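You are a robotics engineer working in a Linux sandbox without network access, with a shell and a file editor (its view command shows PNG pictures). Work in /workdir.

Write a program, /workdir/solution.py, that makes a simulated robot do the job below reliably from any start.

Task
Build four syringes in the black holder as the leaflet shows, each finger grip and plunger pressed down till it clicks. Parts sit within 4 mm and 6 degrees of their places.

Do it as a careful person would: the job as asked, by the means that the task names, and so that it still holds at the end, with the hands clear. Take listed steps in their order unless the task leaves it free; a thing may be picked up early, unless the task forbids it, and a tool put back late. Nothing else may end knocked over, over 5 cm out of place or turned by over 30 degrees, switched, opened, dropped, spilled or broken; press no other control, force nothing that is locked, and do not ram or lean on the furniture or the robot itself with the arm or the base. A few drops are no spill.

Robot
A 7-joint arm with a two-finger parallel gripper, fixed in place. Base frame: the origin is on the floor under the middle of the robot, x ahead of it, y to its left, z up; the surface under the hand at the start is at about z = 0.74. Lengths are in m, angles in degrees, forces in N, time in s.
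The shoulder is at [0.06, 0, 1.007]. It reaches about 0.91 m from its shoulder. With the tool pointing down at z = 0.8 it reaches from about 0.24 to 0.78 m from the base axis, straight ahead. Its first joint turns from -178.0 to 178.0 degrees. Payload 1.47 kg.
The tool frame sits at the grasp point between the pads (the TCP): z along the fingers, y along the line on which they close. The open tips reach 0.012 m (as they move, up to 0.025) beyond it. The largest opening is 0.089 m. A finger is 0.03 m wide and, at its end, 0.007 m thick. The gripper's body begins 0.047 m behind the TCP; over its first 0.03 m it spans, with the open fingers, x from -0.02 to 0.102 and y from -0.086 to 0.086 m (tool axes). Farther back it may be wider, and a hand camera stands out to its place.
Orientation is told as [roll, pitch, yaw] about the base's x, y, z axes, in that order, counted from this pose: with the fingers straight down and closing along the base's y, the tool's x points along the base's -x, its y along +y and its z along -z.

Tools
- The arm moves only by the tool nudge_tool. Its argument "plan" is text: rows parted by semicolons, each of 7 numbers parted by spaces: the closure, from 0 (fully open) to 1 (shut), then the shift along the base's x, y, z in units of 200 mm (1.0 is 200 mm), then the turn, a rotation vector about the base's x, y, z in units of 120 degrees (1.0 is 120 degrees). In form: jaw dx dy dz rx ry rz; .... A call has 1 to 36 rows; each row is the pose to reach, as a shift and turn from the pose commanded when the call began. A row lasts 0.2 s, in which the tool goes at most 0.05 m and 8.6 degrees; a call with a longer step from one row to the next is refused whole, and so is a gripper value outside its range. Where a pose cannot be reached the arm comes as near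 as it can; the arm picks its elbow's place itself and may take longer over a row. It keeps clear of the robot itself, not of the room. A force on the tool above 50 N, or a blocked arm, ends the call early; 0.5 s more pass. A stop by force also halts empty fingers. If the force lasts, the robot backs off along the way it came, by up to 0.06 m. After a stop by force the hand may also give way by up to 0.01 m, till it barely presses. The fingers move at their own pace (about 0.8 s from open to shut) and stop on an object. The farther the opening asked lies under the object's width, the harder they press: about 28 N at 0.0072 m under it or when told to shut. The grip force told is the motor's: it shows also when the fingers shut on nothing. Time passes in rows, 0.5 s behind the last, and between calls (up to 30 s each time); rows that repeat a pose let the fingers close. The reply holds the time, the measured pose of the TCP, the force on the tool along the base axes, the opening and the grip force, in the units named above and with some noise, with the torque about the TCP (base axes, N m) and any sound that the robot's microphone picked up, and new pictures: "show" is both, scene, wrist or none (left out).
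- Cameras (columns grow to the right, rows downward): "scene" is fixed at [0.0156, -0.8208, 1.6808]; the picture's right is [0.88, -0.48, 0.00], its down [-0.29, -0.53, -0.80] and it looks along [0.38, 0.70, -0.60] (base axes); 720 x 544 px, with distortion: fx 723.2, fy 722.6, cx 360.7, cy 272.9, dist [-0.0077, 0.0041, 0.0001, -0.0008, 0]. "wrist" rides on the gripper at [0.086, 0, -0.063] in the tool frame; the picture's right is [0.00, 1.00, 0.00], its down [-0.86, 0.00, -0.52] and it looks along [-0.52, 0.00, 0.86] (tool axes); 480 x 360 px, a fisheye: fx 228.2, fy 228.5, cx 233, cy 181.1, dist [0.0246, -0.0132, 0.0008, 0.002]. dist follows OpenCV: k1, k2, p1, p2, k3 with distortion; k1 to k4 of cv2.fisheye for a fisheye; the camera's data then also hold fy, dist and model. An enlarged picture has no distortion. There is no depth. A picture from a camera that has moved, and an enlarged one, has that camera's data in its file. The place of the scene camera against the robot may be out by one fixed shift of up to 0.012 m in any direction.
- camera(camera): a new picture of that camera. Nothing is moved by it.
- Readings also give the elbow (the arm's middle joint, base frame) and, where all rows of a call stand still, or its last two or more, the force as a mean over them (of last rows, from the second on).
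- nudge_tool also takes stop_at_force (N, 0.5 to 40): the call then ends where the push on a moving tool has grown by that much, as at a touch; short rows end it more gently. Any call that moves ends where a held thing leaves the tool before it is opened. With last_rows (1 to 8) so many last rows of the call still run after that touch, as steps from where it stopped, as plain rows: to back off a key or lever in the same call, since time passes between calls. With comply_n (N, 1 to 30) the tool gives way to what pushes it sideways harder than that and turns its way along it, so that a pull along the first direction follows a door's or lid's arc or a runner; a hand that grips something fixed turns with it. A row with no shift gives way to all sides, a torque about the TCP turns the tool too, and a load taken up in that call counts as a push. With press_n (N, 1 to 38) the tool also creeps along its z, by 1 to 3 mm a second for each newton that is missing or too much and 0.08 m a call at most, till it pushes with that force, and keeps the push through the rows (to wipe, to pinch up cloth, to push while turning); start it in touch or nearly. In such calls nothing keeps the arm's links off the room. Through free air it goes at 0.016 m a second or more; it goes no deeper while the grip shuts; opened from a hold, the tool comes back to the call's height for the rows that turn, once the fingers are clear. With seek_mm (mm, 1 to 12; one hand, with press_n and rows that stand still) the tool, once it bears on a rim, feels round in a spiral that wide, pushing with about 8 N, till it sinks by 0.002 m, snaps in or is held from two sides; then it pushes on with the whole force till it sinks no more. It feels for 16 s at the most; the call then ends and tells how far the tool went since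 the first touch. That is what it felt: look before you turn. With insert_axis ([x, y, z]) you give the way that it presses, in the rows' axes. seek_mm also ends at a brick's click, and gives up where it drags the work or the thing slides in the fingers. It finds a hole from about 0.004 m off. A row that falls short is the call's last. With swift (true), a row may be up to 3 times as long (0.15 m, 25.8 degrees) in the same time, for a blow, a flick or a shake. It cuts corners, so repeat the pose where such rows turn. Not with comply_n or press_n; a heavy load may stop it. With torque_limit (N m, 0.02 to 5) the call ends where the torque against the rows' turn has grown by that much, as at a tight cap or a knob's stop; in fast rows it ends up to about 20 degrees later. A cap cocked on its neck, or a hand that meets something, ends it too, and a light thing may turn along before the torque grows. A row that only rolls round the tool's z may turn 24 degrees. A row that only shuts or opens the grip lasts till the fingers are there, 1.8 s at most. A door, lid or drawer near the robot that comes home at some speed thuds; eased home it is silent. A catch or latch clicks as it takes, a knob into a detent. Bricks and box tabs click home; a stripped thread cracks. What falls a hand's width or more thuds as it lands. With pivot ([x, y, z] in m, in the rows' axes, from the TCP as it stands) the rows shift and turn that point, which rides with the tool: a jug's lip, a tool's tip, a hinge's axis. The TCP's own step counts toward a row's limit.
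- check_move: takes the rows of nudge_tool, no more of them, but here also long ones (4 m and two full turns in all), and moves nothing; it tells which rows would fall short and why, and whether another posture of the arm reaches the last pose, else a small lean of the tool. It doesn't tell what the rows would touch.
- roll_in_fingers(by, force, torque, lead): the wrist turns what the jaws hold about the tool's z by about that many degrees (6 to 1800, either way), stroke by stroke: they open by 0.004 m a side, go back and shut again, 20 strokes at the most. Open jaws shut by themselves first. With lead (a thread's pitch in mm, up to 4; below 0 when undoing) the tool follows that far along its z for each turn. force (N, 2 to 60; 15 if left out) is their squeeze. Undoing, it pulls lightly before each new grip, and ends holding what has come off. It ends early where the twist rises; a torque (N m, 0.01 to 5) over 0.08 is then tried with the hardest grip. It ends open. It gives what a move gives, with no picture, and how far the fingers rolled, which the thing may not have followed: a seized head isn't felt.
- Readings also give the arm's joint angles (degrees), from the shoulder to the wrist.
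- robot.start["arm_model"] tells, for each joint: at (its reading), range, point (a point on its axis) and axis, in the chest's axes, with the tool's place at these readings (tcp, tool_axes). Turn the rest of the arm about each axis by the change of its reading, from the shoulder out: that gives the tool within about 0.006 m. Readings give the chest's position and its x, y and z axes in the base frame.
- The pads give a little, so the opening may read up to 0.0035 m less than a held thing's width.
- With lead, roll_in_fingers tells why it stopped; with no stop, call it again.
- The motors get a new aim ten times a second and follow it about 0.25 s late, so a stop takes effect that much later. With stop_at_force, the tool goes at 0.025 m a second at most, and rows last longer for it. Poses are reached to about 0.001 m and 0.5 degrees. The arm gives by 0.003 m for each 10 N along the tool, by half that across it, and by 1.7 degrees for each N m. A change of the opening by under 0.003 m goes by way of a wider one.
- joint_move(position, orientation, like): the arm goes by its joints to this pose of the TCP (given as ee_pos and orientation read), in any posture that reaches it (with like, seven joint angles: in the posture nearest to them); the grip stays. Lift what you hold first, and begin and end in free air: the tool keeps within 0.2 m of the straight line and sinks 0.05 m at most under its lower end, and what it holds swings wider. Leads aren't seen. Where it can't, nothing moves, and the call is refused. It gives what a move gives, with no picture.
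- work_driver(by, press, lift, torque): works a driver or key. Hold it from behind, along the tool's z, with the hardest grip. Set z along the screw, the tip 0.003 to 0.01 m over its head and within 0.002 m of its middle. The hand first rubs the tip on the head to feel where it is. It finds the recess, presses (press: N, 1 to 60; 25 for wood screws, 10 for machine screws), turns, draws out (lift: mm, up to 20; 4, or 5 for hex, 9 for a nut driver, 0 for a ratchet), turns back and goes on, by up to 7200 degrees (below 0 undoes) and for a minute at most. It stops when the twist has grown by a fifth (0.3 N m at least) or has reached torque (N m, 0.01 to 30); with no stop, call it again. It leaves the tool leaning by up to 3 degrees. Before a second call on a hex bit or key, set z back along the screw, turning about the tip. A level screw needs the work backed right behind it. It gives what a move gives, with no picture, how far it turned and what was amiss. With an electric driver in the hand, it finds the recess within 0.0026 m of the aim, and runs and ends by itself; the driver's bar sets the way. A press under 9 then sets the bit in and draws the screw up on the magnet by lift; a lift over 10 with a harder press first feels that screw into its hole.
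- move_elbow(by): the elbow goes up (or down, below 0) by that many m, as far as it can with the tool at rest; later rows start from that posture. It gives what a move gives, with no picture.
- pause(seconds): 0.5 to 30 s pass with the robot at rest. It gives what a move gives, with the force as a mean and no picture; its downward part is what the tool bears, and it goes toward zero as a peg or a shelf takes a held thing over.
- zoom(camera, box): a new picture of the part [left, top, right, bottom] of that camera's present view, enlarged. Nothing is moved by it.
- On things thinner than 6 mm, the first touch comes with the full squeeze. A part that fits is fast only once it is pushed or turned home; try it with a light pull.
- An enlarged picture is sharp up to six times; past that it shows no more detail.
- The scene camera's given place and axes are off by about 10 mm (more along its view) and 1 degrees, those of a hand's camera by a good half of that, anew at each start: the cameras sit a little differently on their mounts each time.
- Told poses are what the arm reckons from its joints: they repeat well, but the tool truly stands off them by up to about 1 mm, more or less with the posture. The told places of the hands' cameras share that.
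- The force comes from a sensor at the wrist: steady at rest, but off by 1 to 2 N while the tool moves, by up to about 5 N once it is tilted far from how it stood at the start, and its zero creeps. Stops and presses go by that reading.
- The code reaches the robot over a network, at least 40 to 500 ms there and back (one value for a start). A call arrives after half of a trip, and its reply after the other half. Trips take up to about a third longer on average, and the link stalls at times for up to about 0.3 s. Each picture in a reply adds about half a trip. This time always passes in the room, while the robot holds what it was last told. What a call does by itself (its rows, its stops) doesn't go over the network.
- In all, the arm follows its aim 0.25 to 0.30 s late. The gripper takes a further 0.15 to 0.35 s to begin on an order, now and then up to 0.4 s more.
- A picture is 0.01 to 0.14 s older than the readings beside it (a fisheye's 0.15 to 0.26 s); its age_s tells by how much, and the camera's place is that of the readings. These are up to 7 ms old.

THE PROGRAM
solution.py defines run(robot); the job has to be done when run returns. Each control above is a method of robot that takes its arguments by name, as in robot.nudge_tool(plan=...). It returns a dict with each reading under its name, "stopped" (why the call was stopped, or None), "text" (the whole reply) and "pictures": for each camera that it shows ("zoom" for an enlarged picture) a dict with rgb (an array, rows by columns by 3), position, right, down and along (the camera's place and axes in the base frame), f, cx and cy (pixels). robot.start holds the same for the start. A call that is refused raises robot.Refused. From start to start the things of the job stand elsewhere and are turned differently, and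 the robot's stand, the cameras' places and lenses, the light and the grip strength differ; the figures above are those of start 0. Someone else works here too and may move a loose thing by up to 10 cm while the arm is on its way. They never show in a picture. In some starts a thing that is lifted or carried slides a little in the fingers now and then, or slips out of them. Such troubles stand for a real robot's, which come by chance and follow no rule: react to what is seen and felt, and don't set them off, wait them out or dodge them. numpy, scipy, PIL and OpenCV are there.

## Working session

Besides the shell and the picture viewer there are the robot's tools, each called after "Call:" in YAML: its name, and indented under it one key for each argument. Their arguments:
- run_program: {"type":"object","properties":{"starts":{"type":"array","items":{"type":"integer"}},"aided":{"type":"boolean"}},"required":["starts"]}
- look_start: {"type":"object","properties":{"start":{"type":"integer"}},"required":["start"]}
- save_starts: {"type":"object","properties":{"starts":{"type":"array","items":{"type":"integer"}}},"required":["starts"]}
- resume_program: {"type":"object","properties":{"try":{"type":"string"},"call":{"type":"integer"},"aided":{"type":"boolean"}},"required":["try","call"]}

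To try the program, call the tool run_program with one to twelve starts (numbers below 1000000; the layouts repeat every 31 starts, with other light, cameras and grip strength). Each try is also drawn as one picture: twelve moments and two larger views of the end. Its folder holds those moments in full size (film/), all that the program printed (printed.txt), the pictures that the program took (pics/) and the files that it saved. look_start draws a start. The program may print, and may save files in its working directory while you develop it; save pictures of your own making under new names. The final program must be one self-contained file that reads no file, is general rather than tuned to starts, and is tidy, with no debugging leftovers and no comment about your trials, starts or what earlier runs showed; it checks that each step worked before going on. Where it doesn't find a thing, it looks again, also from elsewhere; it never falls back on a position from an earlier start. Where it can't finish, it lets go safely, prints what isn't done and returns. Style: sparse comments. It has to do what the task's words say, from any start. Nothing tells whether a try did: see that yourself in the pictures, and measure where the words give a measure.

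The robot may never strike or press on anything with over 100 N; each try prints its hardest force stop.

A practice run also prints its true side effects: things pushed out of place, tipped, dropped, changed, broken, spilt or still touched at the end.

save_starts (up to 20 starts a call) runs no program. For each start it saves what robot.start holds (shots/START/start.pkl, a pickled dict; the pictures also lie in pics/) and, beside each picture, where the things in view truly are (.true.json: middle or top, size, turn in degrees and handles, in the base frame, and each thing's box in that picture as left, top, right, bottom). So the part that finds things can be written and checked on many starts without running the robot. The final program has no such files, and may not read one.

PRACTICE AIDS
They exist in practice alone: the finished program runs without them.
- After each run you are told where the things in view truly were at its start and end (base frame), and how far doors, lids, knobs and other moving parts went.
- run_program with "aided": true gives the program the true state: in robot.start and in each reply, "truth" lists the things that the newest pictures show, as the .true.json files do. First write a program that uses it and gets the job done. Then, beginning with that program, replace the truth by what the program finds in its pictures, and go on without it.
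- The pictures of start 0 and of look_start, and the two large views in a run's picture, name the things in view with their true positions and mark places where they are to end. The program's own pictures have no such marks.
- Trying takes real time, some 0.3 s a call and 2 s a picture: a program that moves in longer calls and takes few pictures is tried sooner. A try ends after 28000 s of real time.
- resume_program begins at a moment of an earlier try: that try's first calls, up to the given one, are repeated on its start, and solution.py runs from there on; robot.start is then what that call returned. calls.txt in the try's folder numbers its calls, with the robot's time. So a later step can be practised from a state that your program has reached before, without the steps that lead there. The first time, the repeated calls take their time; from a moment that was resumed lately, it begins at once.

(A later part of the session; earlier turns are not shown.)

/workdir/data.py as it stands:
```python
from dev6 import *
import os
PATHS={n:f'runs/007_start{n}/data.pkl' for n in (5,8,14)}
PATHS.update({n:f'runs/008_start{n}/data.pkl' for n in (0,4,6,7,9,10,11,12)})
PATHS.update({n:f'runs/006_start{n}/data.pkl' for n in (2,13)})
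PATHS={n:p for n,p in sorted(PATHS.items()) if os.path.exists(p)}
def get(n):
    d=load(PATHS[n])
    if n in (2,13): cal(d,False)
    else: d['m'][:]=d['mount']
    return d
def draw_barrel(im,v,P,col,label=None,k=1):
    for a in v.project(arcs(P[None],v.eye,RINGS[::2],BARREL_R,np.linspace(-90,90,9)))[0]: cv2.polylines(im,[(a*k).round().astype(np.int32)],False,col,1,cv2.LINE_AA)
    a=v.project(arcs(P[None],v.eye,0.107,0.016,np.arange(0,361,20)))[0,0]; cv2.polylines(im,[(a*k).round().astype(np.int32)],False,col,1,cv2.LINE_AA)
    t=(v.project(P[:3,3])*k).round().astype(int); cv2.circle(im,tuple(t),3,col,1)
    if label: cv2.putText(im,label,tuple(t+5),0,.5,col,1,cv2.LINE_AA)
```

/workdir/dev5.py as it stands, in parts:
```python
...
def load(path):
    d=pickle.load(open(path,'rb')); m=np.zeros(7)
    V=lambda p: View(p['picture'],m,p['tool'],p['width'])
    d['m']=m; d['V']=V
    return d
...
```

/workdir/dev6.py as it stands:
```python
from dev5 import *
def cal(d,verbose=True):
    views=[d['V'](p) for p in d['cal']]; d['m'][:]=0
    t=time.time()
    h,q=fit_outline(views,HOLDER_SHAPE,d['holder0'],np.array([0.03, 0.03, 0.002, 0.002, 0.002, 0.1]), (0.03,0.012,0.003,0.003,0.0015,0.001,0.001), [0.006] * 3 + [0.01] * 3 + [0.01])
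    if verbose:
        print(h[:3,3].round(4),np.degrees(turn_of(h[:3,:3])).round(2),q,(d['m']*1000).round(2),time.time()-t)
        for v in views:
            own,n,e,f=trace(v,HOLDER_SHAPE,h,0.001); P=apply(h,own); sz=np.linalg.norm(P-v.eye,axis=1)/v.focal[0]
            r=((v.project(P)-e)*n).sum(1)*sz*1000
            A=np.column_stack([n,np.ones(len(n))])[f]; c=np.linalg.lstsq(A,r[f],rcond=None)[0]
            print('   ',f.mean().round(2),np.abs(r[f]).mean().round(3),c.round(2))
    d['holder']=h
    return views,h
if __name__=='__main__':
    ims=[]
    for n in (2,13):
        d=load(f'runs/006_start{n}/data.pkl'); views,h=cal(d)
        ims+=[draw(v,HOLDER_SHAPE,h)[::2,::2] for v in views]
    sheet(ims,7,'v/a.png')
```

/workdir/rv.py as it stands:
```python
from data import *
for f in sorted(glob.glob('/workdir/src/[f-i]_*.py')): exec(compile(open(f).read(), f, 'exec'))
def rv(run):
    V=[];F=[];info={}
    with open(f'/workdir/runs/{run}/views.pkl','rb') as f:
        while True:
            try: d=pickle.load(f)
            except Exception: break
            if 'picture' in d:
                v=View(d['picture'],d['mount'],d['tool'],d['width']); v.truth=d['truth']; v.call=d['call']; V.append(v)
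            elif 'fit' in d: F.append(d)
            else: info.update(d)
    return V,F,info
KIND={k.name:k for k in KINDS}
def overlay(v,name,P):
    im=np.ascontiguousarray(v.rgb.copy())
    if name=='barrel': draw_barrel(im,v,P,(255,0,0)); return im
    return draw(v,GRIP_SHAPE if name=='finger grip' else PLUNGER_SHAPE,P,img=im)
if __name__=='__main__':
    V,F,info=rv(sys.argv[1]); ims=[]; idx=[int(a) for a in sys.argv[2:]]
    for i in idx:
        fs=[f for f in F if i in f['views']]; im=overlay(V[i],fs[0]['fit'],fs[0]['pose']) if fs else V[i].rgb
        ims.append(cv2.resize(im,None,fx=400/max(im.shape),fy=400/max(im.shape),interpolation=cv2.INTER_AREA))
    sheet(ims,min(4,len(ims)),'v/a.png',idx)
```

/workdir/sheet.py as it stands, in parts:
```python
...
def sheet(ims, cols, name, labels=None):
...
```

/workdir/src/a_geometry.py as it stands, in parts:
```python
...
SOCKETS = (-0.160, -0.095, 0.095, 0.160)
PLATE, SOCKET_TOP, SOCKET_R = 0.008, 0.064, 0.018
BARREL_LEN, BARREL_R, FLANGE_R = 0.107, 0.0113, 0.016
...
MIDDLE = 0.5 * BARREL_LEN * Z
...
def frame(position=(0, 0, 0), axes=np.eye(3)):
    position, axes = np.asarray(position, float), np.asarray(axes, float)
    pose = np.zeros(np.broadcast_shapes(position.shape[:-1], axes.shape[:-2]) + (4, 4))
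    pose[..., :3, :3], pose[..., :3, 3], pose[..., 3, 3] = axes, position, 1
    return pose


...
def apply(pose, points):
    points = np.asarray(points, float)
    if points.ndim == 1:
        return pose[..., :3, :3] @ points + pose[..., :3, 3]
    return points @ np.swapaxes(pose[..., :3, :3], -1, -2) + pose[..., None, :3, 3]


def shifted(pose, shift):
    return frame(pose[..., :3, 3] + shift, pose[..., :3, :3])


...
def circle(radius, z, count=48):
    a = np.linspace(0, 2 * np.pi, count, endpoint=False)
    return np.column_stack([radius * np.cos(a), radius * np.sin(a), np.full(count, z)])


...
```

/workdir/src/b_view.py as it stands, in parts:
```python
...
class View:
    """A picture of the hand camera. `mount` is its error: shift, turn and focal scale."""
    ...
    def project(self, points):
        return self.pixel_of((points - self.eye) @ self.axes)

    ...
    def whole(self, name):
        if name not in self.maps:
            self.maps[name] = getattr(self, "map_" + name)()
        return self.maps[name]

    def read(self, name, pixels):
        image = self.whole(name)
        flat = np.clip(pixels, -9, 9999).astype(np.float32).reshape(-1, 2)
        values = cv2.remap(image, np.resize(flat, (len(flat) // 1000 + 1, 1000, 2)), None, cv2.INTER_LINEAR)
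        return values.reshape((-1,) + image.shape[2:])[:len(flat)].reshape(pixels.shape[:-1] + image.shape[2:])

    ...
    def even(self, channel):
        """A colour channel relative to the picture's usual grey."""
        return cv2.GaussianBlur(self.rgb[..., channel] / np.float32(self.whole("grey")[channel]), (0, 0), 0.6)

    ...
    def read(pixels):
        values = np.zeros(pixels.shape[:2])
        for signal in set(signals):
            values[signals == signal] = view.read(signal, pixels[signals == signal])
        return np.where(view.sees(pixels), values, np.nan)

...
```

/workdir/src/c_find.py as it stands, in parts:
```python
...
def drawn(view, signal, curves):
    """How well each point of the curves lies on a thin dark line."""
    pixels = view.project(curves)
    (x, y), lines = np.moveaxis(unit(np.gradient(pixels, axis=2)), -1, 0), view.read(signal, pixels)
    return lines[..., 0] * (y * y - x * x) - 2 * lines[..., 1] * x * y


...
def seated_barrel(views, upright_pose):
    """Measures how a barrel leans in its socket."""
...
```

View /workdir/v/a.png

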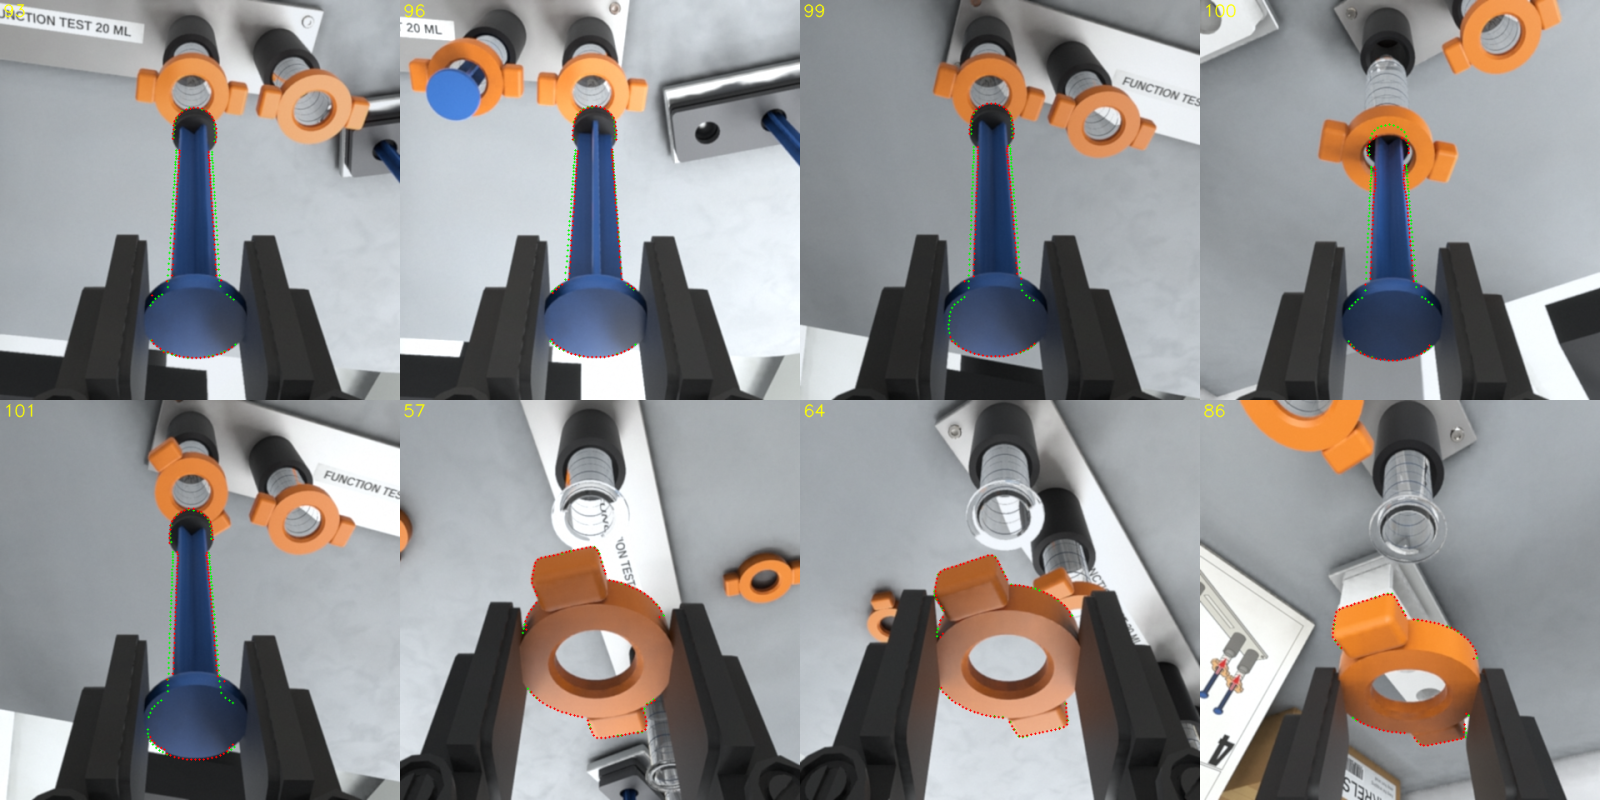

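```bash
cd /workdir && grep -v "fit plunger" runs/010_start10/printed.txt | cut -c1-170 | sed -n 8,100p
```

```text
[82 t=174]   fit barrel v[37, 38] ok q=0.76 [0.7091 0.5221 0.7932] tilt 0.1 err [ 0. -2.  0.] ttilt 0
[88 t=189]   fit barrel v[39] ok q=0.76 [0.4992 0.1664 0.794 ] tilt 0.2 err [ 0. -2.  1.] ttilt 0
[91 t=194]   fit barrel v[40] ok q=0.91 [0.499  0.1668 0.7943] tilt 0.2 err [-0. -1.  1.] ttilt 0
[94 t=200] PICKED barrel swing -0.0 roll 0.0 at [  0.    0.  117.1] w 32/52 width 0.0299 q [-18.  10.  39. 126.  -9.  47. -33.]
[98 t=207]   fit barrel v[41] ok q=0.78 [ 0.6385 -0.0389  0.898 ] tilt 0.2 err [-1. -2.  1.] ttilt 0
[98 t=207]   in hand swing 0.2 roll 0.3 at [  0.9   0.6 116.8] w 32/52
[98 t=207]   mouth [0. 0. 0.]
[104 t=222] SEATED barrel -0.095 off [0.6 0.3 0.5] q [-25.  25.  25.  95. -12.  63. -12.]
[109 t=234]   fit barrel v[42] ok q=0.91 [0.7692 0.3725 0.7947] tilt 0.6 err [-1. -2.  2.] ttilt 0
[112 t=240]   fit barrel v[43] ok q=0.83 [0.771  0.3724 0.7929] tilt 1.0 err [ 1. -2. -0.] ttilt 0
[115 t=246] PICKED barrel swing 30.0 roll 0.0 at [ 52.7   0.  102.9] w 32/52 width 0.0317 q [  29.   78.   31.   20.  -56.   69. -118.]
[117 t=249] unwound [  29.   73.   29.   22.  -52.   72. -120.]
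barrel: the arm fell short
[121 t=255] unwound [  31.   70.   18.   21.  -42.   73. -123.]
barrel: the arm fell short
[125 t=260] unwound [  31.   66.   17.   22.  -39.   74. -124.]
barrel: the arm fell short
[129 t=266] unwound [  33.   63.    6.   25.  -29.   74. -126.]
barrel: the arm fell short
[136 t=284]   fit barrel v[44] ok q=0.84 [0.6371 0.1497 0.8981] tilt 0.6 err [-1. -1. -1.] ttilt 1
[136 t=284]   in hand swing 30.0 roll -0.4 at [ 53.9   1.5 102.6] w 32/52
[136 t=284]   mouth [0. 0. 0.]
[142 t=298] SEATED barrel 0.095 off [ 0.4 -0.8 -0.7] q [ 20.  44. -29.  70.  44.  90.  49.]
[147 t=310]   fit barrel v[45] ok q=0.77 [0.6141 0.3196 0.794 ] tilt 0.2 err [ 0. -1.  1.] ttilt 0
[150 t=315]   fit barrel v[46] ok q=0.88 [0.6143 0.3195 0.7941] tilt 0.1 err [ 0. -2.  1.] ttilt 0
[153 t=321] PICKED barrel swing -0.0 roll 0.0 at [  0.    0.  117.1] w 32/52 width 0.0299 q [ 42.  40. -17.  78.  12.  63. -25.]
[157 t=330]   fit barrel v[47] ok q=0.77 [ 0.6384 -0.1051  0.8981] tilt 0.5 err [-1. -2.  1.] ttilt 0
[157 t=330]   in hand swing -0.0 roll 0.6 at [  1.7  -0.3 116.8] w 32/52
[157 t=330]   mouth [0. 0. 0.]
[163 t=344] SEATED barrel -0.160 off [ 0.5 -0.4  0.7] q [ 23.  31. -42.  92.  22.  66.  34.]
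[169 t=360]   fit barrel v[48] ok q=0.92 [0.7093 0.5224 0.7933] tilt 0.4 err [ 0. -2.  0.] ttilt 0
[172 t=366]   fit barrel v[49] ok q=0.92 [0.7093 0.5226 0.7937] tilt 0.2 err [ 0. -1.  1.] ttilt 0
[175 t=372] PICKED barrel swing 45.0 roll 0.0 at [74.6  0.  86.2] w 32/52 width 0.0317 q [  49.   66.  -10.   48.  -36.   38. -111.]
[179 t=382]   fit barrel v[50] ok q=0.73 [0.6386 0.217  0.898 ] tilt 1.6 err [ 1. -1.  1.] ttilt 0
[179 t=382]   in hand swing 43.5 roll -0.4 at [73.2  0.7 87. ] w 32/52
[179 t=382]   mouth [0. 0. 0.]
[185 t=396] SEATED barrel 0.160 off [ 0.3 -0.3  1. ] q [ 50.  50. -19.  63. -26.  86. -64.]
[188 t=402]   fit finger grip v[51] ok q=1.00 [ 0.5161 -0.1446  0.7457] tilt 0.8 err [ 0. -2.  1.] ttilt 0
[191 t=408]   fit finger grip v[52] ok q=1.00 [0.7531 0.0783 0.7452] tilt 0.7 err [ 0. -2.  0.] ttilt 0
[194 t=413]   fit finger grip v[53] ok q=1.00 [ 0.7133 -0.1151  0.7448] tilt 0.8 err [-1. -1. -0.] ttilt 0
[197 t=420]   fit finger grip v[54] ok q=0.99 [0.5008 0.2476 0.7448] tilt 0.4 err [-0. -1. -0.] ttilt 0
[202 t=431]   fit finger grip v[55] ok q=0.99 [ 0.5159 -0.1447  0.7457] tilt 1.3 err [-0. -2.  1.] ttilt 0
[205 t=436]   fit finger grip v[56] NO q=0.00 [ 0.5159 -0.1447  0.7457] tilt 1.3 err [ 79. -56.   1.] ttilt 0
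finger grip: the finger grip is not where it was
[229 t=457] noted finger grip: [0.753 0.078 0.745]* [ 0.713 -0.115  0.745]* [0.501 0.248 0.745]* [ 0.438 -0.094  0.745] [ 0.436 -0.049  0.745]
[232 t=467]   fit finger grip v[74] ok q=1.00 [ 0.4366 -0.0898  0.745 ] tilt 0.4 err [-0. -1. -0.] ttilt 0
[236 t=478]   fit finger grip v[75] ok q=0.99 [0.7531 0.0786 0.7454] tilt 1.4 err [ 0. -1.  0.] ttilt 0
[239 t=483]   fit finger grip v[76] ok q=0.95 [0.7532 0.0785 0.7453] tilt 1.5 err [ 0. -1.  0.] ttilt 0
[242 t=489] PICKED finger grip swing -0.0 roll 0.0 at [ 0.   0.  25.6] w 39/59 width 0.0374 q [ 21.  65. -30.  54.  28.  67. 121.]
[246 t=500]   fit finger grip v[77] ok q=0.96 [0.6371 0.1485 0.9298] tilt 0.7 err [ 0. -3. -0.] ttilt 1
[246 t=500]   in hand swing -0.6 roll -0.2 at [-3.1  0.1 25.9] w 39/59
[246 t=500]   seated v[77] q=0.27 [0.6369 0.1516 0.802 ] tilt 1.0 err [-1. -1.  1.] ttilt 0
[246 t=500]   mouth [ 0.1 -0.3  0. ]
[251 t=510] SEATED finger grip 0.095 off [-0.1  0.1  0.3] q [ 15.  27.  -0.  88.   1.  65. -60.]
[257 t=525]   fit finger grip v[78] ok q=0.99 [ 0.7133 -0.1149  0.7456] tilt 1.4 err [-1. -1.  1.] ttilt 0
[260 t=530]   fit finger grip v[79] ok q=0.99 [ 0.7135 -0.1147  0.7451] tilt 1.3 err [-0. -1.  0.] ttilt 0
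[263 t=535] PICKED finger grip swing -0.0 roll 0.0 at [ 8.   0.  27.6] w 39/59 width 0.0360 q [ 10.  59. -33.  66.  32.  64. 120.]
[266 t=542]   fit finger grip v[80] ok q=0.93 [ 0.6365 -0.0374  0.9281] tilt 0.4 err [-1. -1.  0.] ttilt 1
[266 t=542]   in hand swing 0.2 roll 0.2 at [ 6.4  0.7 29.2] w 39/59
[266 t=542]   seated v[80] q=0.26 [ 0.6378 -0.0383  0.8002] tilt 1.4 err [-0. -1. -1.] ttilt 0
[266 t=542]   mouth [-0.6  1.1  0. ]
[271 t=552] SEATED finger grip -0.095 off [-0.7  0.1  0.1] q [ 20.  24. -27.  94.  12.  65.  56.]
[276 t=564]   fit finger grip v[81] ok q=1.00 [0.5008 0.2479 0.7457] tilt 1.0 err [-0. -1.  1.] ttilt 0
[279 t=570]   fit finger grip v[82] ok q=0.99 [0.5009 0.2474 0.7453] tilt 0.7 err [-0. -2.  0.] ttilt 0
[282 t=575] PICKED finger grip swing -0.0 roll 0.0 at [ 0.   0.  25.6] w 39/59 width 0.0389 q [ 29.  24.   0. 121.  -1.  34. -59.]
[285 t=583]   fit finger grip v[83] ok q=0.84 [ 0.6376 -0.1048  0.9298] tilt 0.3 err [-0. -1. -0.] ttilt 1
[285 t=583]   in hand swing 0.2 roll 0.3 at [ 1.6  0.8 26.2] w 39/59
[285 t=583]   seated v[83] q=0.35 [ 0.638  -0.1043  0.802 ] tilt 0.5 err [ 0. -2.  1.] ttilt 0
[285 t=583]   mouth [ 0. -1.  0.]
[290 t=594] SEATED finger grip -0.160 off [-0.2 -0.7  2.4] q [ 12.  27. -27.  90.  13.  67.  41.]
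[295 t=605]   fit finger grip v[84] ok q=1.00 [ 0.4371 -0.0901  0.7457] tilt 1.2 err [ 0. -1.  1.] ttilt 0
[298 t=610]   fit finger grip v[85] ok q=0.96 [ 0.4371 -0.0904  0.7453] tilt 1.0 err [ 0. -1.  0.] ttilt 0
[301 t=616] PICKED finger grip swing -0.0 roll 0.0 at [ 0.   0.  25.6] w 39/59 width 0.0374 q [  8.   8. -21. 146.   9.  27. -86.]
[304 t=622]   fit finger grip v[86] ok q=0.98 [0.6375 0.2158 0.9297] tilt 0.3 err [-0. -2. -0.] ttilt 1
[304 t=622]   in hand swing -0.4 roll 0.1 at [-0.7  0.6 26. ] w 39/59
[304 t=622]   seated v[86] q=0.21 [0.6374 0.2135 0.802 ] tilt 3.4 err [-1. -4.  0.] ttilt 1
[304 t=622]   mouth [0. 0. 0.]
finger grip: the finger grip did not go home
[313 t=639]   fit finger grip v[87] ok q=0.89 [0.6373 0.2161 0.9302] tilt 0.9 err [ 0. -2.  0.] ttilt 1
[313 t=639]   in hand swing -1.1 roll 0.4 at [-1.1  0.6 25.6] w 39/59
[313 t=639]   seated v[87] q=0.08 [0.6368 0.2122 0.8011] tilt 4.9 err [-1. 59.  0.] ttilt 0
[313 t=639]   mouth [0. 0. 0.]
finger grip: the finger grip did not go home
[322 t=656]   fit finger grip v[88] ok q=0.91 [0.6371 0.2165 0.9295] tilt 0.4 err [ 0. -2. -1.] ttilt 1
[322 t=656]   in hand swing -1.2 roll 0.4 at [-0.9 -0.  25.4] w 39/59
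[322 t=656]   seated v[88] q=0.09 [0.6368 0.2129 0.8024] tilt 3.8 err [-1. 60.  1.] ttilt 0
[322 t=656]   mouth [0. 0. 0.]
finger grip: the finger grip did not go home
[331 t=673]   fit finger grip v[89] ok q=0.89 [0.6379 0.2157 0.9299] tilt 0.4 err [-0. -2. -0.] ttilt 1
[331 t=673]   in hand swing -1.3 roll 0.6 at [-1.   0.7 25.7] w 39/59
[331 t=673]   seated v[89] q=0.09 [0.6374 0.2122 0.8006] tilt 2.9 err [-1. 59. -0.] ttilt 0
[331 t=673]   mouth [0. 0. 0.]
finger grip: the finger grip did not go home
```

```bash
cd /workdir && grep -h "  seated v" runs/010_*/printed.txt | sed 's/.*seated//' | cut -c1-110 | awk '{print}' | head -70
```

```text
 v[62] q=0.32 [ 0.5384 -0.0362  0.8001] tilt 0.3 err [ 0.  1. -1.] ttilt 0
 v[65] q=0.27 [ 0.5388 -0.0989  0.7999] tilt 0.4 err [ 1.  3. -1.] ttilt 0
 v[68] q=0.31 [0.5382 0.2187 0.8019] tilt 0.3 err [0. 1. 1.] ttilt 0
 v[71] q=0.19 [0.5371 0.1572 0.8007] tilt 2.5 err [-1.  4. -0.] ttilt 0
 v[72] q=0.24 [0.538  0.1576 0.7996] tilt 2.4 err [-0.  5. -1.] ttilt 0
 v[78] q=0.56 [0.5386 0.1552 0.8027] tilt 0.8 err [1. 2. 2.] ttilt 0
 v[79] q=0.27 [0.5381 0.1551 0.7994] tilt 1.7 err [ 0.  2. -2.] ttilt 0
 v[77] q=0.27 [0.6369 0.1516 0.802 ] tilt 1.0 err [-1. -1.  1.] ttilt 0
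 v[80] q=0.26 [ 0.6378 -0.0383  0.8002] tilt 1.4 err [-0. -1. -1.] ttilt 0
 v[83] q=0.35 [ 0.638  -0.1043  0.802 ] tilt 0.5 err [ 0. -2.  1.] ttilt 0
 v[86] q=0.21 [0.6374 0.2135 0.802 ] tilt 3.4 err [-1. -4.  0.] ttilt 1
 v[87] q=0.08 [0.6368 0.2122 0.8011] tilt 4.9 err [-1. 59.  0.] ttilt 0
 v[88] q=0.09 [0.6368 0.2129 0.8024] tilt 3.8 err [-1. 60.  1.] ttilt 0
 v[89] q=0.09 [0.6374 0.2122 0.8006] tilt 2.9 err [-1. 59. -0.] ttilt 0
 v[90] q=0.09 [0.636  0.2152 0.801 ] tilt 3.4 err [-2. 62. -0.] ttilt 0
 v[91] q=0.14 [0.637  0.2218 0.8002] tilt 4.9 err [-1. 69. -1.] ttilt 0
 v[92] q=0.11 [0.6367 0.2147 0.8001] tilt 3.1 err [-1. 62. -1.] ttilt 0
 v[93] q=0.14 [0.6386 0.2158 0.7997] tilt 0.9 err [ 1. 63. -1.] ttilt 0
 v[94] q=0.12 [0.6372 0.215  0.7995] tilt 2.4 err [-1. 62. -2.] ttilt 0
 v[95] q=0.13 [0.6379 0.2165 0.8001] tilt 1.2 err [-0. 64. -1.] ttilt 0
 v[61] q=0.23 [ 0.71   -0.1202  0.8012] tilt 0.7 err [-1. -0.  0.] ttilt 0
 v[64] q=0.30 [ 0.5321 -0.2985  0.8019] tilt 0.6 err [1. 1. 1.] ttilt 0
 v[67] q=0.38 [ 0.4861 -0.3446  0.8002] tilt 1.0 err [ 1.  1. -1.] ttilt 0
 v[70] q=0.36 [ 0.6661 -0.1647  0.8013] tilt 1.0 err [1. 1. 0.] ttilt 0
 v[57] q=0.20 [0.6383 0.1508 0.8021] tilt 2.4 err [ 0. -2.  1.] ttilt 0
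 v[58] q=0.22 [0.6401 0.1524 0.8018] tilt 1.2 err [ 2. -1.  1.] ttilt 0
 v[61] q=0.27 [ 0.6391 -0.0372  0.8016] tilt 0.3 err [ 1. -0. -0.] ttilt 0
 v[64] q=0.21 [0.6379 0.2152 0.801 ] tilt 2.2 err [-0. -3.  0.] ttilt 0
 v[65] q=0.35 [ 0.6384 -0.1023  0.8001] tilt 1.1 err [ 0. -0. -1.] ttilt 0
 v[86] q=0.27 [0.6391 0.2169 0.8015] tilt 0.3 err [ 1. -1.  0.] ttilt 0
 v[57] q=0.31 [ 0.5372 -0.0018  0.803 ] tilt 0.4 err [-1.  0.  2.] ttilt 0
 v[77] q=0.26 [0.5374 0.2528 0.8015] tilt 0.5 err [-1. -0.  1.] ttilt 0
 v[80] q=0.17 [0.5365 0.0635 0.8012] tilt 1.5 err [-1.  0.  0.] ttilt 0
 v[83] q=0.33 [0.5381 0.3164 0.8007] tilt 2.4 err [ 0. -1. -1.] ttilt 3
 v[60] q=0.18 [0.5365 0.152  0.8025] tilt 1.3 err [-2. -1.  0.] ttilt 0
 v[61] q=0.19 [ 0.5379 -0.0355  0.8022] tilt 0.6 err [-0.  2.  1.] ttilt 0
 v[64] q=0.28 [0.5371 0.1545 0.8031] tilt 0.7 err [-1.  1.  2.] ttilt 0
 v[67] q=0.25 [ 0.5379 -0.1016  0.803 ] tilt 0.7 err [-0.  0.  2.] ttilt 0
 v[70] q=0.20 [0.5375 0.2188 0.8002] tilt 0.6 err [-0.  1. -2.] ttilt 2
 v[62] q=0.28 [0.5386 0.1525 0.8014] tilt 0.2 err [ 1. -0.  0.] ttilt 0
 v[65] q=0.28 [ 0.5387 -0.102   0.8024] tilt 0.9 err [1. 0. 1.] ttilt 0
 v[86] q=0.25 [0.5387 0.2174 0.8007] tilt 0.2 err [ 1. -1. -0.] ttilt 0
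 v[89] q=0.28 [ 0.5382 -0.038   0.8025] tilt 0.4 err [ 0. -1.  2.] ttilt 0
 v[57] q=0.17 [0.5367 0.3152 0.802 ] tilt 1.4 err [-1. -3.  1.] ttilt 0
 v[58] q=0.18 [0.5366 0.2537 0.8032] tilt 1.4 err [-1.  1.  2.] ttilt 0
 v[78] q=0.26 [0.5371 0.3181 0.8004] tilt 1.0 err [-1.  0. -1.] ttilt 0
 v[81] q=0.28 [ 0.5374 -0.0011  0.8032] tilt 0.5 err [-1.  1.  1.] ttilt 1
 v[84] q=0.17 [0.5366 0.064  0.8032] tilt 1.6 err [-1.  1.  1.] ttilt 1
 v[62] q=0.24 [ 0.5375 -0.037   0.8016] tilt 0.5 err [-0.  0.  1.] ttilt 0
 v[65] q=0.36 [0.538  0.1532 0.8011] tilt 1.0 err [0. 0. 0.] ttilt 0
 v[68] q=0.37 [ 0.5381 -0.1016  0.8015] tilt 0.8 err [0. 0. 0.] ttilt 0
 v[71] q=0.22 [0.5363 0.2158 0.8017] tilt 2.6 err [-2. -2.  1.] ttilt 0
 v[72] q=0.24 [0.5361 0.2153 0.7999] tilt 2.9 err [-2. -3. -1.] ttilt 0
 v[75] q=0.31 [0.5366 0.2181 0.8005] tilt 0.5 err [-1.  0. -0.] ttilt 0
```

```bash
cd /workdir && grep -E "^(30[2-9]|31[0-9]) " runs/010_start10/calls.log | cut -c1-230; python3 rv.py 010_start10 86 87 88 56
```

```text
302 nudge_tool 20 {} 620.7 [0.6371, 0.2168, 0.9508] [-0.1, 0.2, -106.3] [-0.3, 0.0, -0.3] 0.0374 [27.4, 30.1, -9.4, 79.0, 5.2, 71.3, -56.1] None None
303 pause  {'seconds': 0.5} 622.1 [0.6372, 0.2166, 0.9507] [-0.1, 0.2, -106.3] [-0.4, 0.3, -0.2] 0.0374 [27.4, 30.2, -9.4, 79.0, 5.2, 71.3, -56.1] None None
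304 zoom  {'camera': 'wrist', 'box': [154, 117, 329, 292]} None None None None None None None None
305 nudge_tool 7 {} 625.0 [0.6369, 0.2176, 0.8851] [0.0, 0.3, -105.6] [-0.1, 0.2, -0.1] 0.0374 [27.0, 32.7, -8.4, 85.9, 5.5, 61.6, -57.1] None None
306 nudge_tool 12 {'stop_at_force': 4} 627.4 [0.6377, 0.2171, 0.8803] [0.3, 0.4, -105.6] [-0.6, 0.0, 0.2] 0.0374 [27.0, 33.0, -8.3, 86.3, 5.3, 60.7, -57.0] None stopped in row 7: the force on the tool changed by as much as was ask
307 nudge_tool 9 {'stop_at_force': 7} 629.4 [0.638, 0.2177, 0.8799] [-0.2, 0.3, -105.6] [-0.1, 0.2, 0.2] 0.0374 [26.7, 33.4, -8.1, 85.5, 5.5, 61.4, -57.1] None stopped in row 6: the force on the tool changed by as much as was aske
308 nudge_tool 9 {'stop_at_force': 11} 632.1 [0.6393, 0.2185, 0.8765] [0.4, 0.8, -105.2] [-0.7, 0.0, 8.4] 0.0374 [26.6, 33.3, -7.9, 86.4, 5.5, 59.9, -57.5] None None
309 nudge_tool 6 {'stop_at_force': 10} 634.2 [0.6373, 0.2174, 0.8913] [0.0, 0.5, -105.2] [0.2, 0.8, -0.7] 0.0374 [26.6, 32.3, -7.9, 85.5, 5.1, 62.2, -57.3] snap None
310 pause  {'seconds': 0.5} 635.6 [0.6373, 0.2174, 0.8913] [0.0, 0.4, -105.2] [0.2, 0.5, -0.5] 0.0374 [26.6, 32.3, -7.9, 85.5, 5.1, 62.3, -57.3] None None
311 nudge_tool 6 {} 637.7 [0.637, 0.2171, 0.9512] [0.0, 0.4, -105.2] [-0.2, 0.2, -0.4] 0.0374 [26.2, 29.8, -7.7, 79.4, 4.3, 70.9, -56.7] None None
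312 pause  {'seconds': 0.5} 639.1 [0.6369, 0.2171, 0.9508] [0.0, 0.3, -105.2] [-0.3, 0.0, -0.5] 0.0374 [26.2, 29.8, -7.7, 79.4, 4.3, 70.8, -56.7] None None
313 zoom  {'camera': 'wrist', 'box': [155, 117, 330, 293]} None None None None None None None None
314 nudge_tool 7 {} 642.0 [0.6365, 0.2173, 0.8846] [0.7, 1.3, -105.2] [-0.3, -0.2, -0.8] 0.0374 [25.8, 31.7, -6.8, 87.7, 4.9, 59.6, -57.2] None None
315 nudge_tool 12 {'stop_at_force': 4} 644.8 [0.6368, 0.2172, 0.8753] [0.7, 1.3, -105.2] [-0.2, -0.1, 0.5] 0.0374 [25.7, 32.2, -6.6, 88.4, 5.0, 58.3, -57.3] None stopped in row 10: the force on the tool changed by as much as was a
316 nudge_tool 6 {'stop_at_force': 7} 646.8 [0.6376, 0.217, 0.8755] [0.2, 1.3, -105.2] [-0.2, -0.1, 0.5] 0.0374 [25.4, 32.7, -6.5, 87.5, 5.1, 59.1, -57.5] None stopped in row 5: the force on the tool changed by as much as was aske
317 nudge_tool 6 {'stop_at_force': 11} 648.9 [0.6372, 0.218, 0.8751] [0.5, 1.0, -105.7] [-2.1, -1.1, 9.5] 0.0374 [25.7, 32.8, -6.7, 87.5, 4.8, 59.0, -56.6] None None
318 nudge_tool 6 {'stop_at_force': 10} 651.0 [0.6364, 0.2177, 0.8902] [0.5, 0.9, -105.7] [0.1, 0.1, -0.4] 0.0374 [25.7, 31.7, -6.6, 86.7, 4.5, 61.0, -56.3] None None
319 pause  {'seconds': 0.5} 652.4 [0.6364, 0.2177, 0.8901] [0.5, 0.9, -105.7] [0.3, 0.2, -0.8] 0.0374 [25.7, 31.7, -6.6, 86.7, 4.5, 61.0, -56.3] None None
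```

View /workdir/v/a.png

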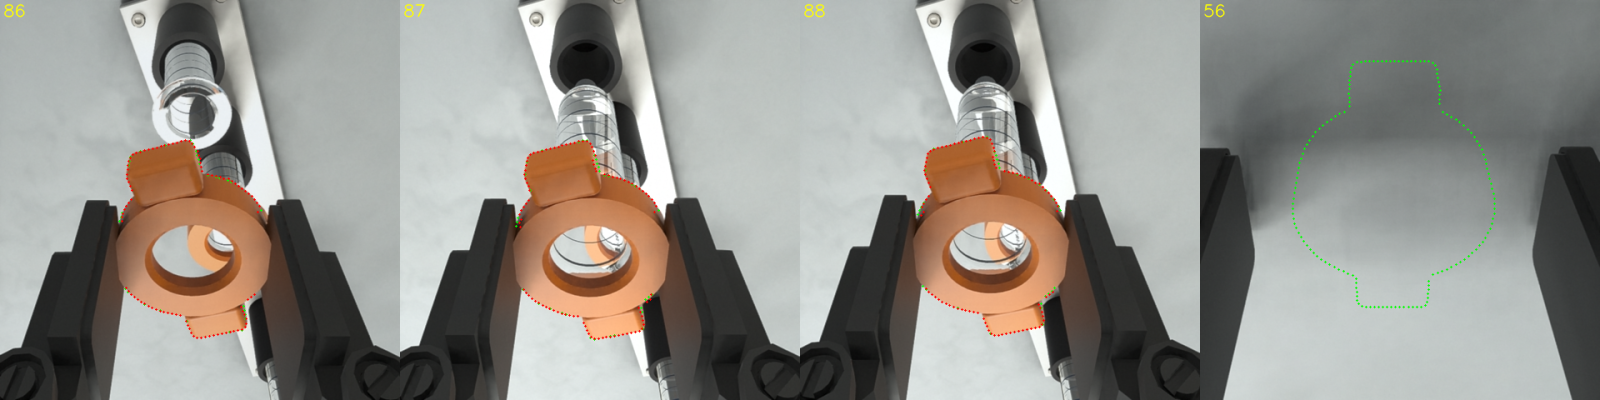

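```bash
cd /workdir
cat data.py | head -40; cat > dev21.py <<'E'
from rv import *
import re
def seated_set():
    out=[]
    for d in sorted(glob.glob('runs/01*_start*'))+['runs/009_start8']:
        run=d.split('/')[1]
        try: V,F,info=rv(run)
        except Exception as e: continue
        for m in re.finditer(r'seated v\[(\d+)\] q=([\d.]+)',open(d+'/printed.txt').read()):
            v=V[int(m[1])]; H=info['holder']
            y=min(SOCKETS,key=lambda y:np.linalg.norm((apply(H,y*Y)-v.tool[:3,3])[:2]))
            P=H@frame((0,y,PLATE)); T=[t for t in v.truth if t['name']=='glass barrel']
            t=min(T,key=lambda t:np.linalg.norm(t['centre']-apply(P,MIDDLE))) if T else None
            out.append((run,int(m[1]),v,P,t))
    return out
if __name__=='__main__':
    S=seated_set(); pickle.dump([(r,i,dict(picture=v.picture,mount=v.mount,tool=v.tool,width=v.width),P,t) for r,i,v,P,t in S],open('seated.pkl','wb'))
    print(len(S), S[0][4])
    ims=[];lab=[]
    for r,i,v,P,t in S[::2][:28]:
        c=v.project(apply(P,0.095*Z)); s=v.focal[0]/np.linalg.norm(apply(P,0.107*Z)-v.eye)*0.03
        M=np.array([[110/s,0,110-c[0]*110/s],[0,110/s,110-c[1]*110/s]]); ims.append(cv2.warpAffine(v.rgb,M,(220,220),flags=cv2.INTER_CUBIC)); lab.append(f'{r[9:]}:{i}')
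    sheet(ims,7,'v/a.png',lab)
E
python3 dev21.py
```

```text
from dev6 import *
import os
PATHS={n:f'runs/007_start{n}/data.pkl' for n in (5,8,14)}
PATHS.update({n:f'runs/008_start{n}/data.pkl' for n in (0,4,6,7,9,10,11,12)})
PATHS.update({n:f'runs/006_start{n}/data.pkl' for n in (2,13)})
PATHS={n:p for n,p in sorted(PATHS.items()) if os.path.exists(p)}
def get(n):
    d=load(PATHS[n])
    if n in (2,13): cal(d,False)
    else: d['m'][:]=d['mount']
    return d
def draw_barrel(im,v,P,col,label=None,k=1):
    for a in v.project(arcs(P[None],v.eye,RINGS[::2],BARREL_R,np.linspace(-90,90,9)))[0]: cv2.polylines(im,[(a*k).round().astype(np.int32)],False,col,1,cv2.LINE_AA)
    a=v.project(arcs(P[None],v.eye,0.107,0.016,np.arange(0,361,20)))[0,0]; cv2.polylines(im,[(a*k).round().astype(np.int32)],False,col,1,cv2.LINE_AA)
    t=(v.project(P[:3,3])*k).round().astype(int); cv2.circle(im,tuple(t),3,col,1)
    if label: cv2.putText(im,label,tuple(t+5),0,.5,col,1,cv2.LINE_AA)
61 {'name': 'glass barrel', 'centre': [0.538, -0.037, 0.801], 'size': [0.032, 0.032, 0.107], 'yaw': -107.0, 'tilt': 0, 'foot_top_z': [0.748, 0.855]}
```

View /workdir/v/a.png

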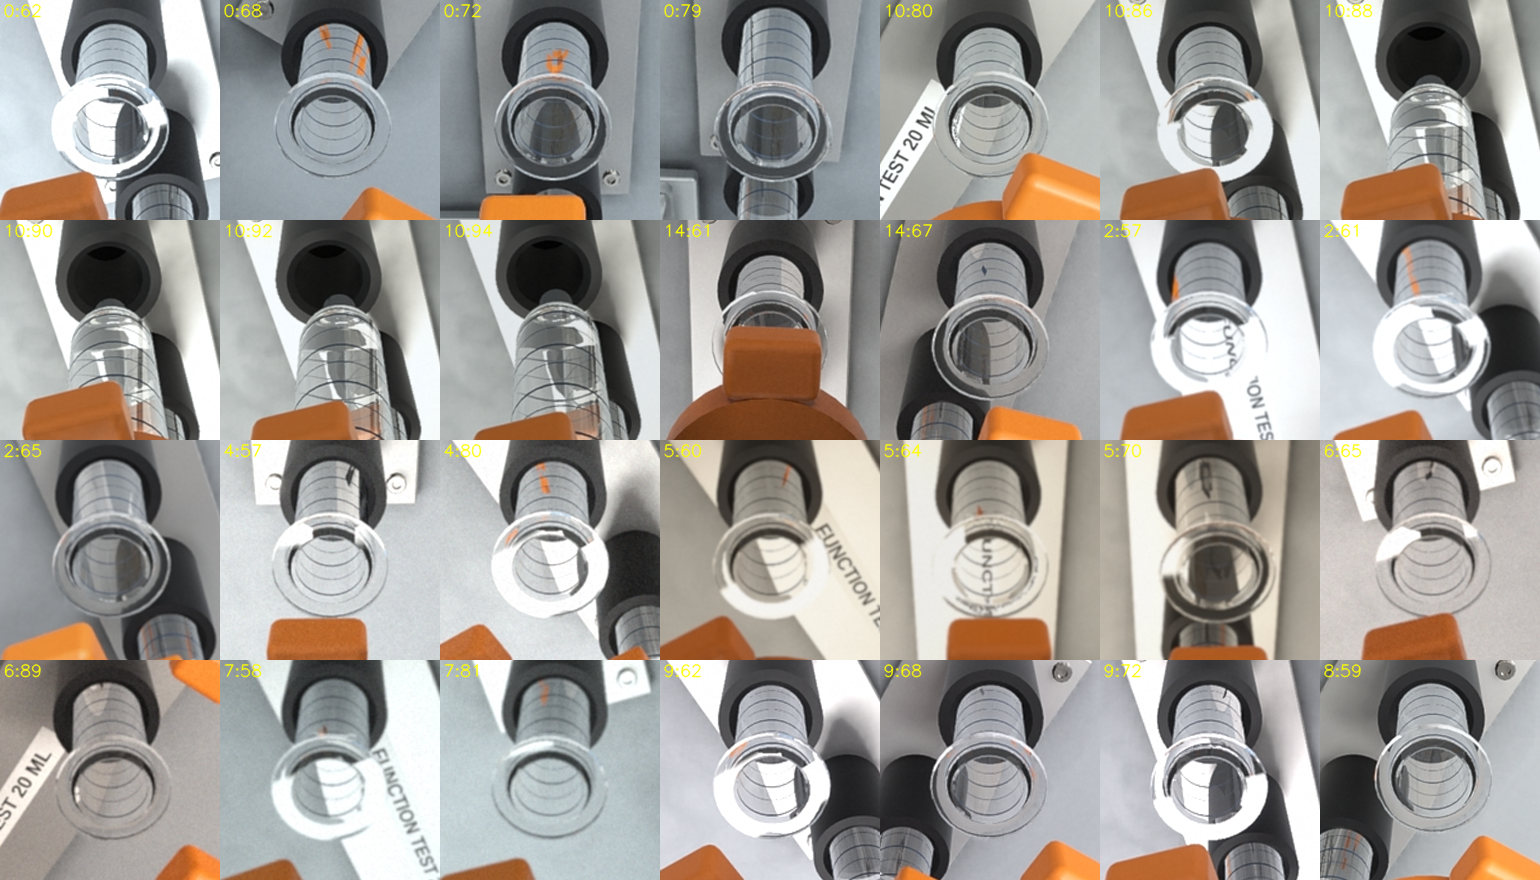

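```bash
cd /workdir && cat > dev22.py <<'E'
from rv import *
S=[(r,i,View(d['picture'],d['mount'],d['tool'],d['width']),P,t) for r,i,d,P,t in pickle.load(open('seated.pkl','rb'))]
S=[s for s in S if not (s[0]=='010_start10' and s[1]>86)]
def map_edges(self):
    light=np.log(self.even(0)+0.15)
    x,y=(cv2.Sobel(light,-1,*o,scale=0.125) for o in ((1,0),(0,1)))
    return np.dstack([x*x-y*y,2*x*y])*(self.whole('open')/(x*x+y*y+0.02**2))[...,None]
View.map_edges=map_edges
def level_circle(poses,z,r,n=48): return apply(poses,circle(r,z,n))[:,None]
def best(v,P,radii):
    g=np.arange(-0.007,0.0071,0.00025); G=np.array([(x,y,0) for x in g for y in g]); Ps=shifted(P[None],G)
    s=sum(w*drawn(v,'edges',level_circle(Ps,z,r)).mean((1,2)) for z,r,w in radii)
    k=s.argmax(); far=np.linalg.norm(G-G[k],axis=1)>0.0015
    return G[k],s[k],s[far].max()
if __name__=='__main__':
    R=np.arange(0.006,0.02,0.0002); prof=[]
    for r,i,v,P,t in S:
        o,s,_=best(v,P,[(0.107,0.0158,1),(0.107,0.0098,1)])
        Pc=shifted(P,o)[None]
        prof.append([drawn(v,'edges',level_circle(Pc,0.107,x)).mean() for x in R])
    print(' '.join('%.1f:%.2f'%(x*1000,p) for x,p in zip(R,np.mean(prof,0))))
    for r,i,v,P,t in S:
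        o,s,s2=best(v,P,[(0.107,0.0158,.5),(0.107,0.0098,.5)])
        old=seated_barrel([v],P)[0]
        print(r,i,(o*1000).round(1)[:2],'%.2f %.2f'%(s,s2),'old',((apply(old,BARREL_LEN*Z)-apply(P,BARREL_LEN*Z))*1000).round(1)[:2],t['tilt'])
E
python3 dev22.py
```

```text
6.0:-0.03 6.2:-0.02 6.4:-0.01 6.6:0.01 6.8:0.03 7.0:0.06 7.2:0.08 7.4:0.11 7.6:0.13 7.8:0.17 8.0:0.22 8.2:0.29 8.4:0.35 8.6:0.42 8.8:0.46 9.0:0.49 9.2:0.53 9.4:0.58 9.6:0.64 9.8:0.66 10.0:0.60 10.2:0.53 10.4:0.48 10.6:0.46 10.8:0.48 11.0:0.51 11.2:0.52 11.4:0.52 11.6:0.51 11.8:0.48 12.0:0.45 12.2:0.43 12.4:0.41 12.6:0.38 12.8:0.36 13.0:0.35 13.2:0.34 13.4:0.32 13.6:0.29 13.8:0.27 14.0:0.27 14.2:0.29 14.4:0.33 14.6:0.38 14.8:0.43 15.0:0.49 15.2:0.54 15.4:0.60 15.6:0.65 15.8:0.67 16.0:0.64 16.2:0.57 16.4:0.47 16.6:0.38 16.8:0.29 17.0:0.21 17.2:0.14 17.4:0.09 17.6:0.06 17.8:0.04 18.0:0.03 18.2:0.02 18.4:0.02 18.6:0.02 18.8:0.02 19.0:0.02 19.2:0.02 19.4:0.02 19.6:0.02 19.8:0.01
010_start0 62 [0.3 0.5] 0.67 0.51 old [-0.5 -0.3] 0
010_start0 65 [ 0.  -1.5] 0.69 0.62 old [0.3 1.7] 0
010_start0 68 [-0.2 -1.5] 0.66 0.49 old [-0.4 -1.1] 0
010_start0 71 [-0.2  0. ] 0.69 0.56 old [-0.9  6. ] 0
010_start0 72 [-0.5 -0.5] 0.71 0.54 old [-1.4  5.4] 0
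010_start0 78 [0.  1.3] 0.78 0.58 old [-0.1  1.8] 0
010_start0 79 [-1.  -0.7] 0.66 0.58 old [-1.9  1.8] 0
010_start10 77 [-0.2  0.5] 0.61 0.47 old [ 0.1 -0.4] 0
010_start10 80 [ 0.3 -0.5] 0.58 0.49 old [-0.6  1.1] 0
010_start10 83 [ 0.8 -1.2] 0.70 0.52 old [-0.2 -0.8] 0
010_start10 86 [ 0.3 -1.7] 0.71 0.60 old [ 1.1 -5.8] 1
010_start14 61 [-0.2  0.3] 0.39 0.30 old [-2.5 -1.7] 0
010_start14 64 [1.  0.8] 0.68 0.54 old [0.2 0.8] 0
010_start14 67 [-0.2 -0.5] 0.72 0.61 old [-0.1  1.1] 0
010_start14 70 [ 0.  -0.7] 0.71 0.54 old [-0.3  0.3] 0
010_start2 57 [-0.7  1.3] 0.58 0.46 old [-2.4 -4. ] 0
010_start2 58 [ 0.3 -0.2] 0.72 0.67 old [ 0.6 -1.5] 0
010_start2 61 [-0.2  0.3] 0.63 0.54 old [0.  0.2] 0
010_start2 64 [0.8 0.8] 0.69 0.58 old [-1.1 -3.9] 0
010_start2 65 [-0.5 -1.5] 0.72 0.58 old [ 0.6 -0.1] 0
010_start2 86 [-0.2 -1.7] 0.63 0.49 old [ 0.5 -0.6] 0
010_start4 57 [0.3 1.3] 0.67 0.49 old [0.3 0.8] 0
010_start4 77 [-0.7  1. ] 0.51 0.42 old [-0.2 -3.8] 0
010_start4 80 [0.8 1.3] 0.67 0.58 old [-3.  -2.4] 0
010_start4 83 [ 1.  -3.2] 0.64 0.59 old [-0.1 -3.2] 3
010_start5 60 [-0.2  0.5] 0.61 0.47 old [-2.3 -3.5] 0
010_start5 61 [0.3 0.8] 0.67 0.54 old [-0.4  0.2] 0
010_start5 64 [0. 1.] 0.57 0.46 old [-0.1  0.6] 0
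010_start5 67 [ 0.5 -1.5] 0.70 0.55 old [-1.  -0.3] 0
010_start5 70 [ 2.3 -0.2] 0.66 0.59 old [-0.1 -3.1] 2
010_start6 62 [ 0.5 -0.5] 0.69 0.53 old [-0.3  0. ] 0
010_start6 65 [0.8 1. ] 0.71 0.43 old [0.7 1. ] 0
010_start6 86 [-0.5  0.3] 0.78 0.59 old [0.1 0.2] 0
010_start6 89 [-0.2 -0.7] 0.64 0.52 old [-0.4 -0.1] 0
010_start7 57 [0. 0.] 0.75 0.69 old [-0.7 -4. ] 0
010_start7 58 [-0.2  0.3] 0.64 0.47 old [ 0.9 -0.1] 0
010_start7 78 [-0.2  1. ] 0.57 0.49 old [-0.5 -0.4] 0
010_start7 81 [0.5 1.3] 0.67 0.57 old [0.2 0.8] 1
010_start7 84 [1.  1.5] 0.75 0.62 old [1.3 0.8] 1
010_start9 62 [0. 0.] 0.68 0.53 old [ 0.6 -0.3] 0
010_start9 65 [ 1.  -0.7] 0.71 0.55 old [-0.2 -0.1] 0
010_start9 68 [ 0.8 -0.5] 0.69 0.54 old [-0.1  0. ] 0
010_start9 71 [-0.7 -0.2] 0.71 0.50 old [-0.3 -3.8] 0
010_start9 72 [-1.  -0.2] 0.71 0.53 old [-0.2 -4.2] 0
010_start9 75 [-0.7 -1. ] 0.66 0.52 old [-0.8  0.3] 0
009_start8 59 [ 1. -3.] 0.72 0.50 old [-0.4 -1.3] 2
009_start8 62 [-0.2  1.3] 0.55 0.45 old [0.  0.5] 0
009_start8 65 [-0.5  0.3] 0.68 0.59 old [-3.4 -2.2] 0
009_start8 66 [-0.5  1. ] 0.67 0.53 old [-0.6  0.8] 0
009_start8 89 [0.  0.5] 0.65 0.48 old [-3.3 -2.3] 0
009_start8 90 [0. 0.] 0.68 0.50 old [-3.2 -2.6] 0
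009_start8 91 [-0.5  0.8] 0.62 0.45 old [-0.4  0.1] 0
```

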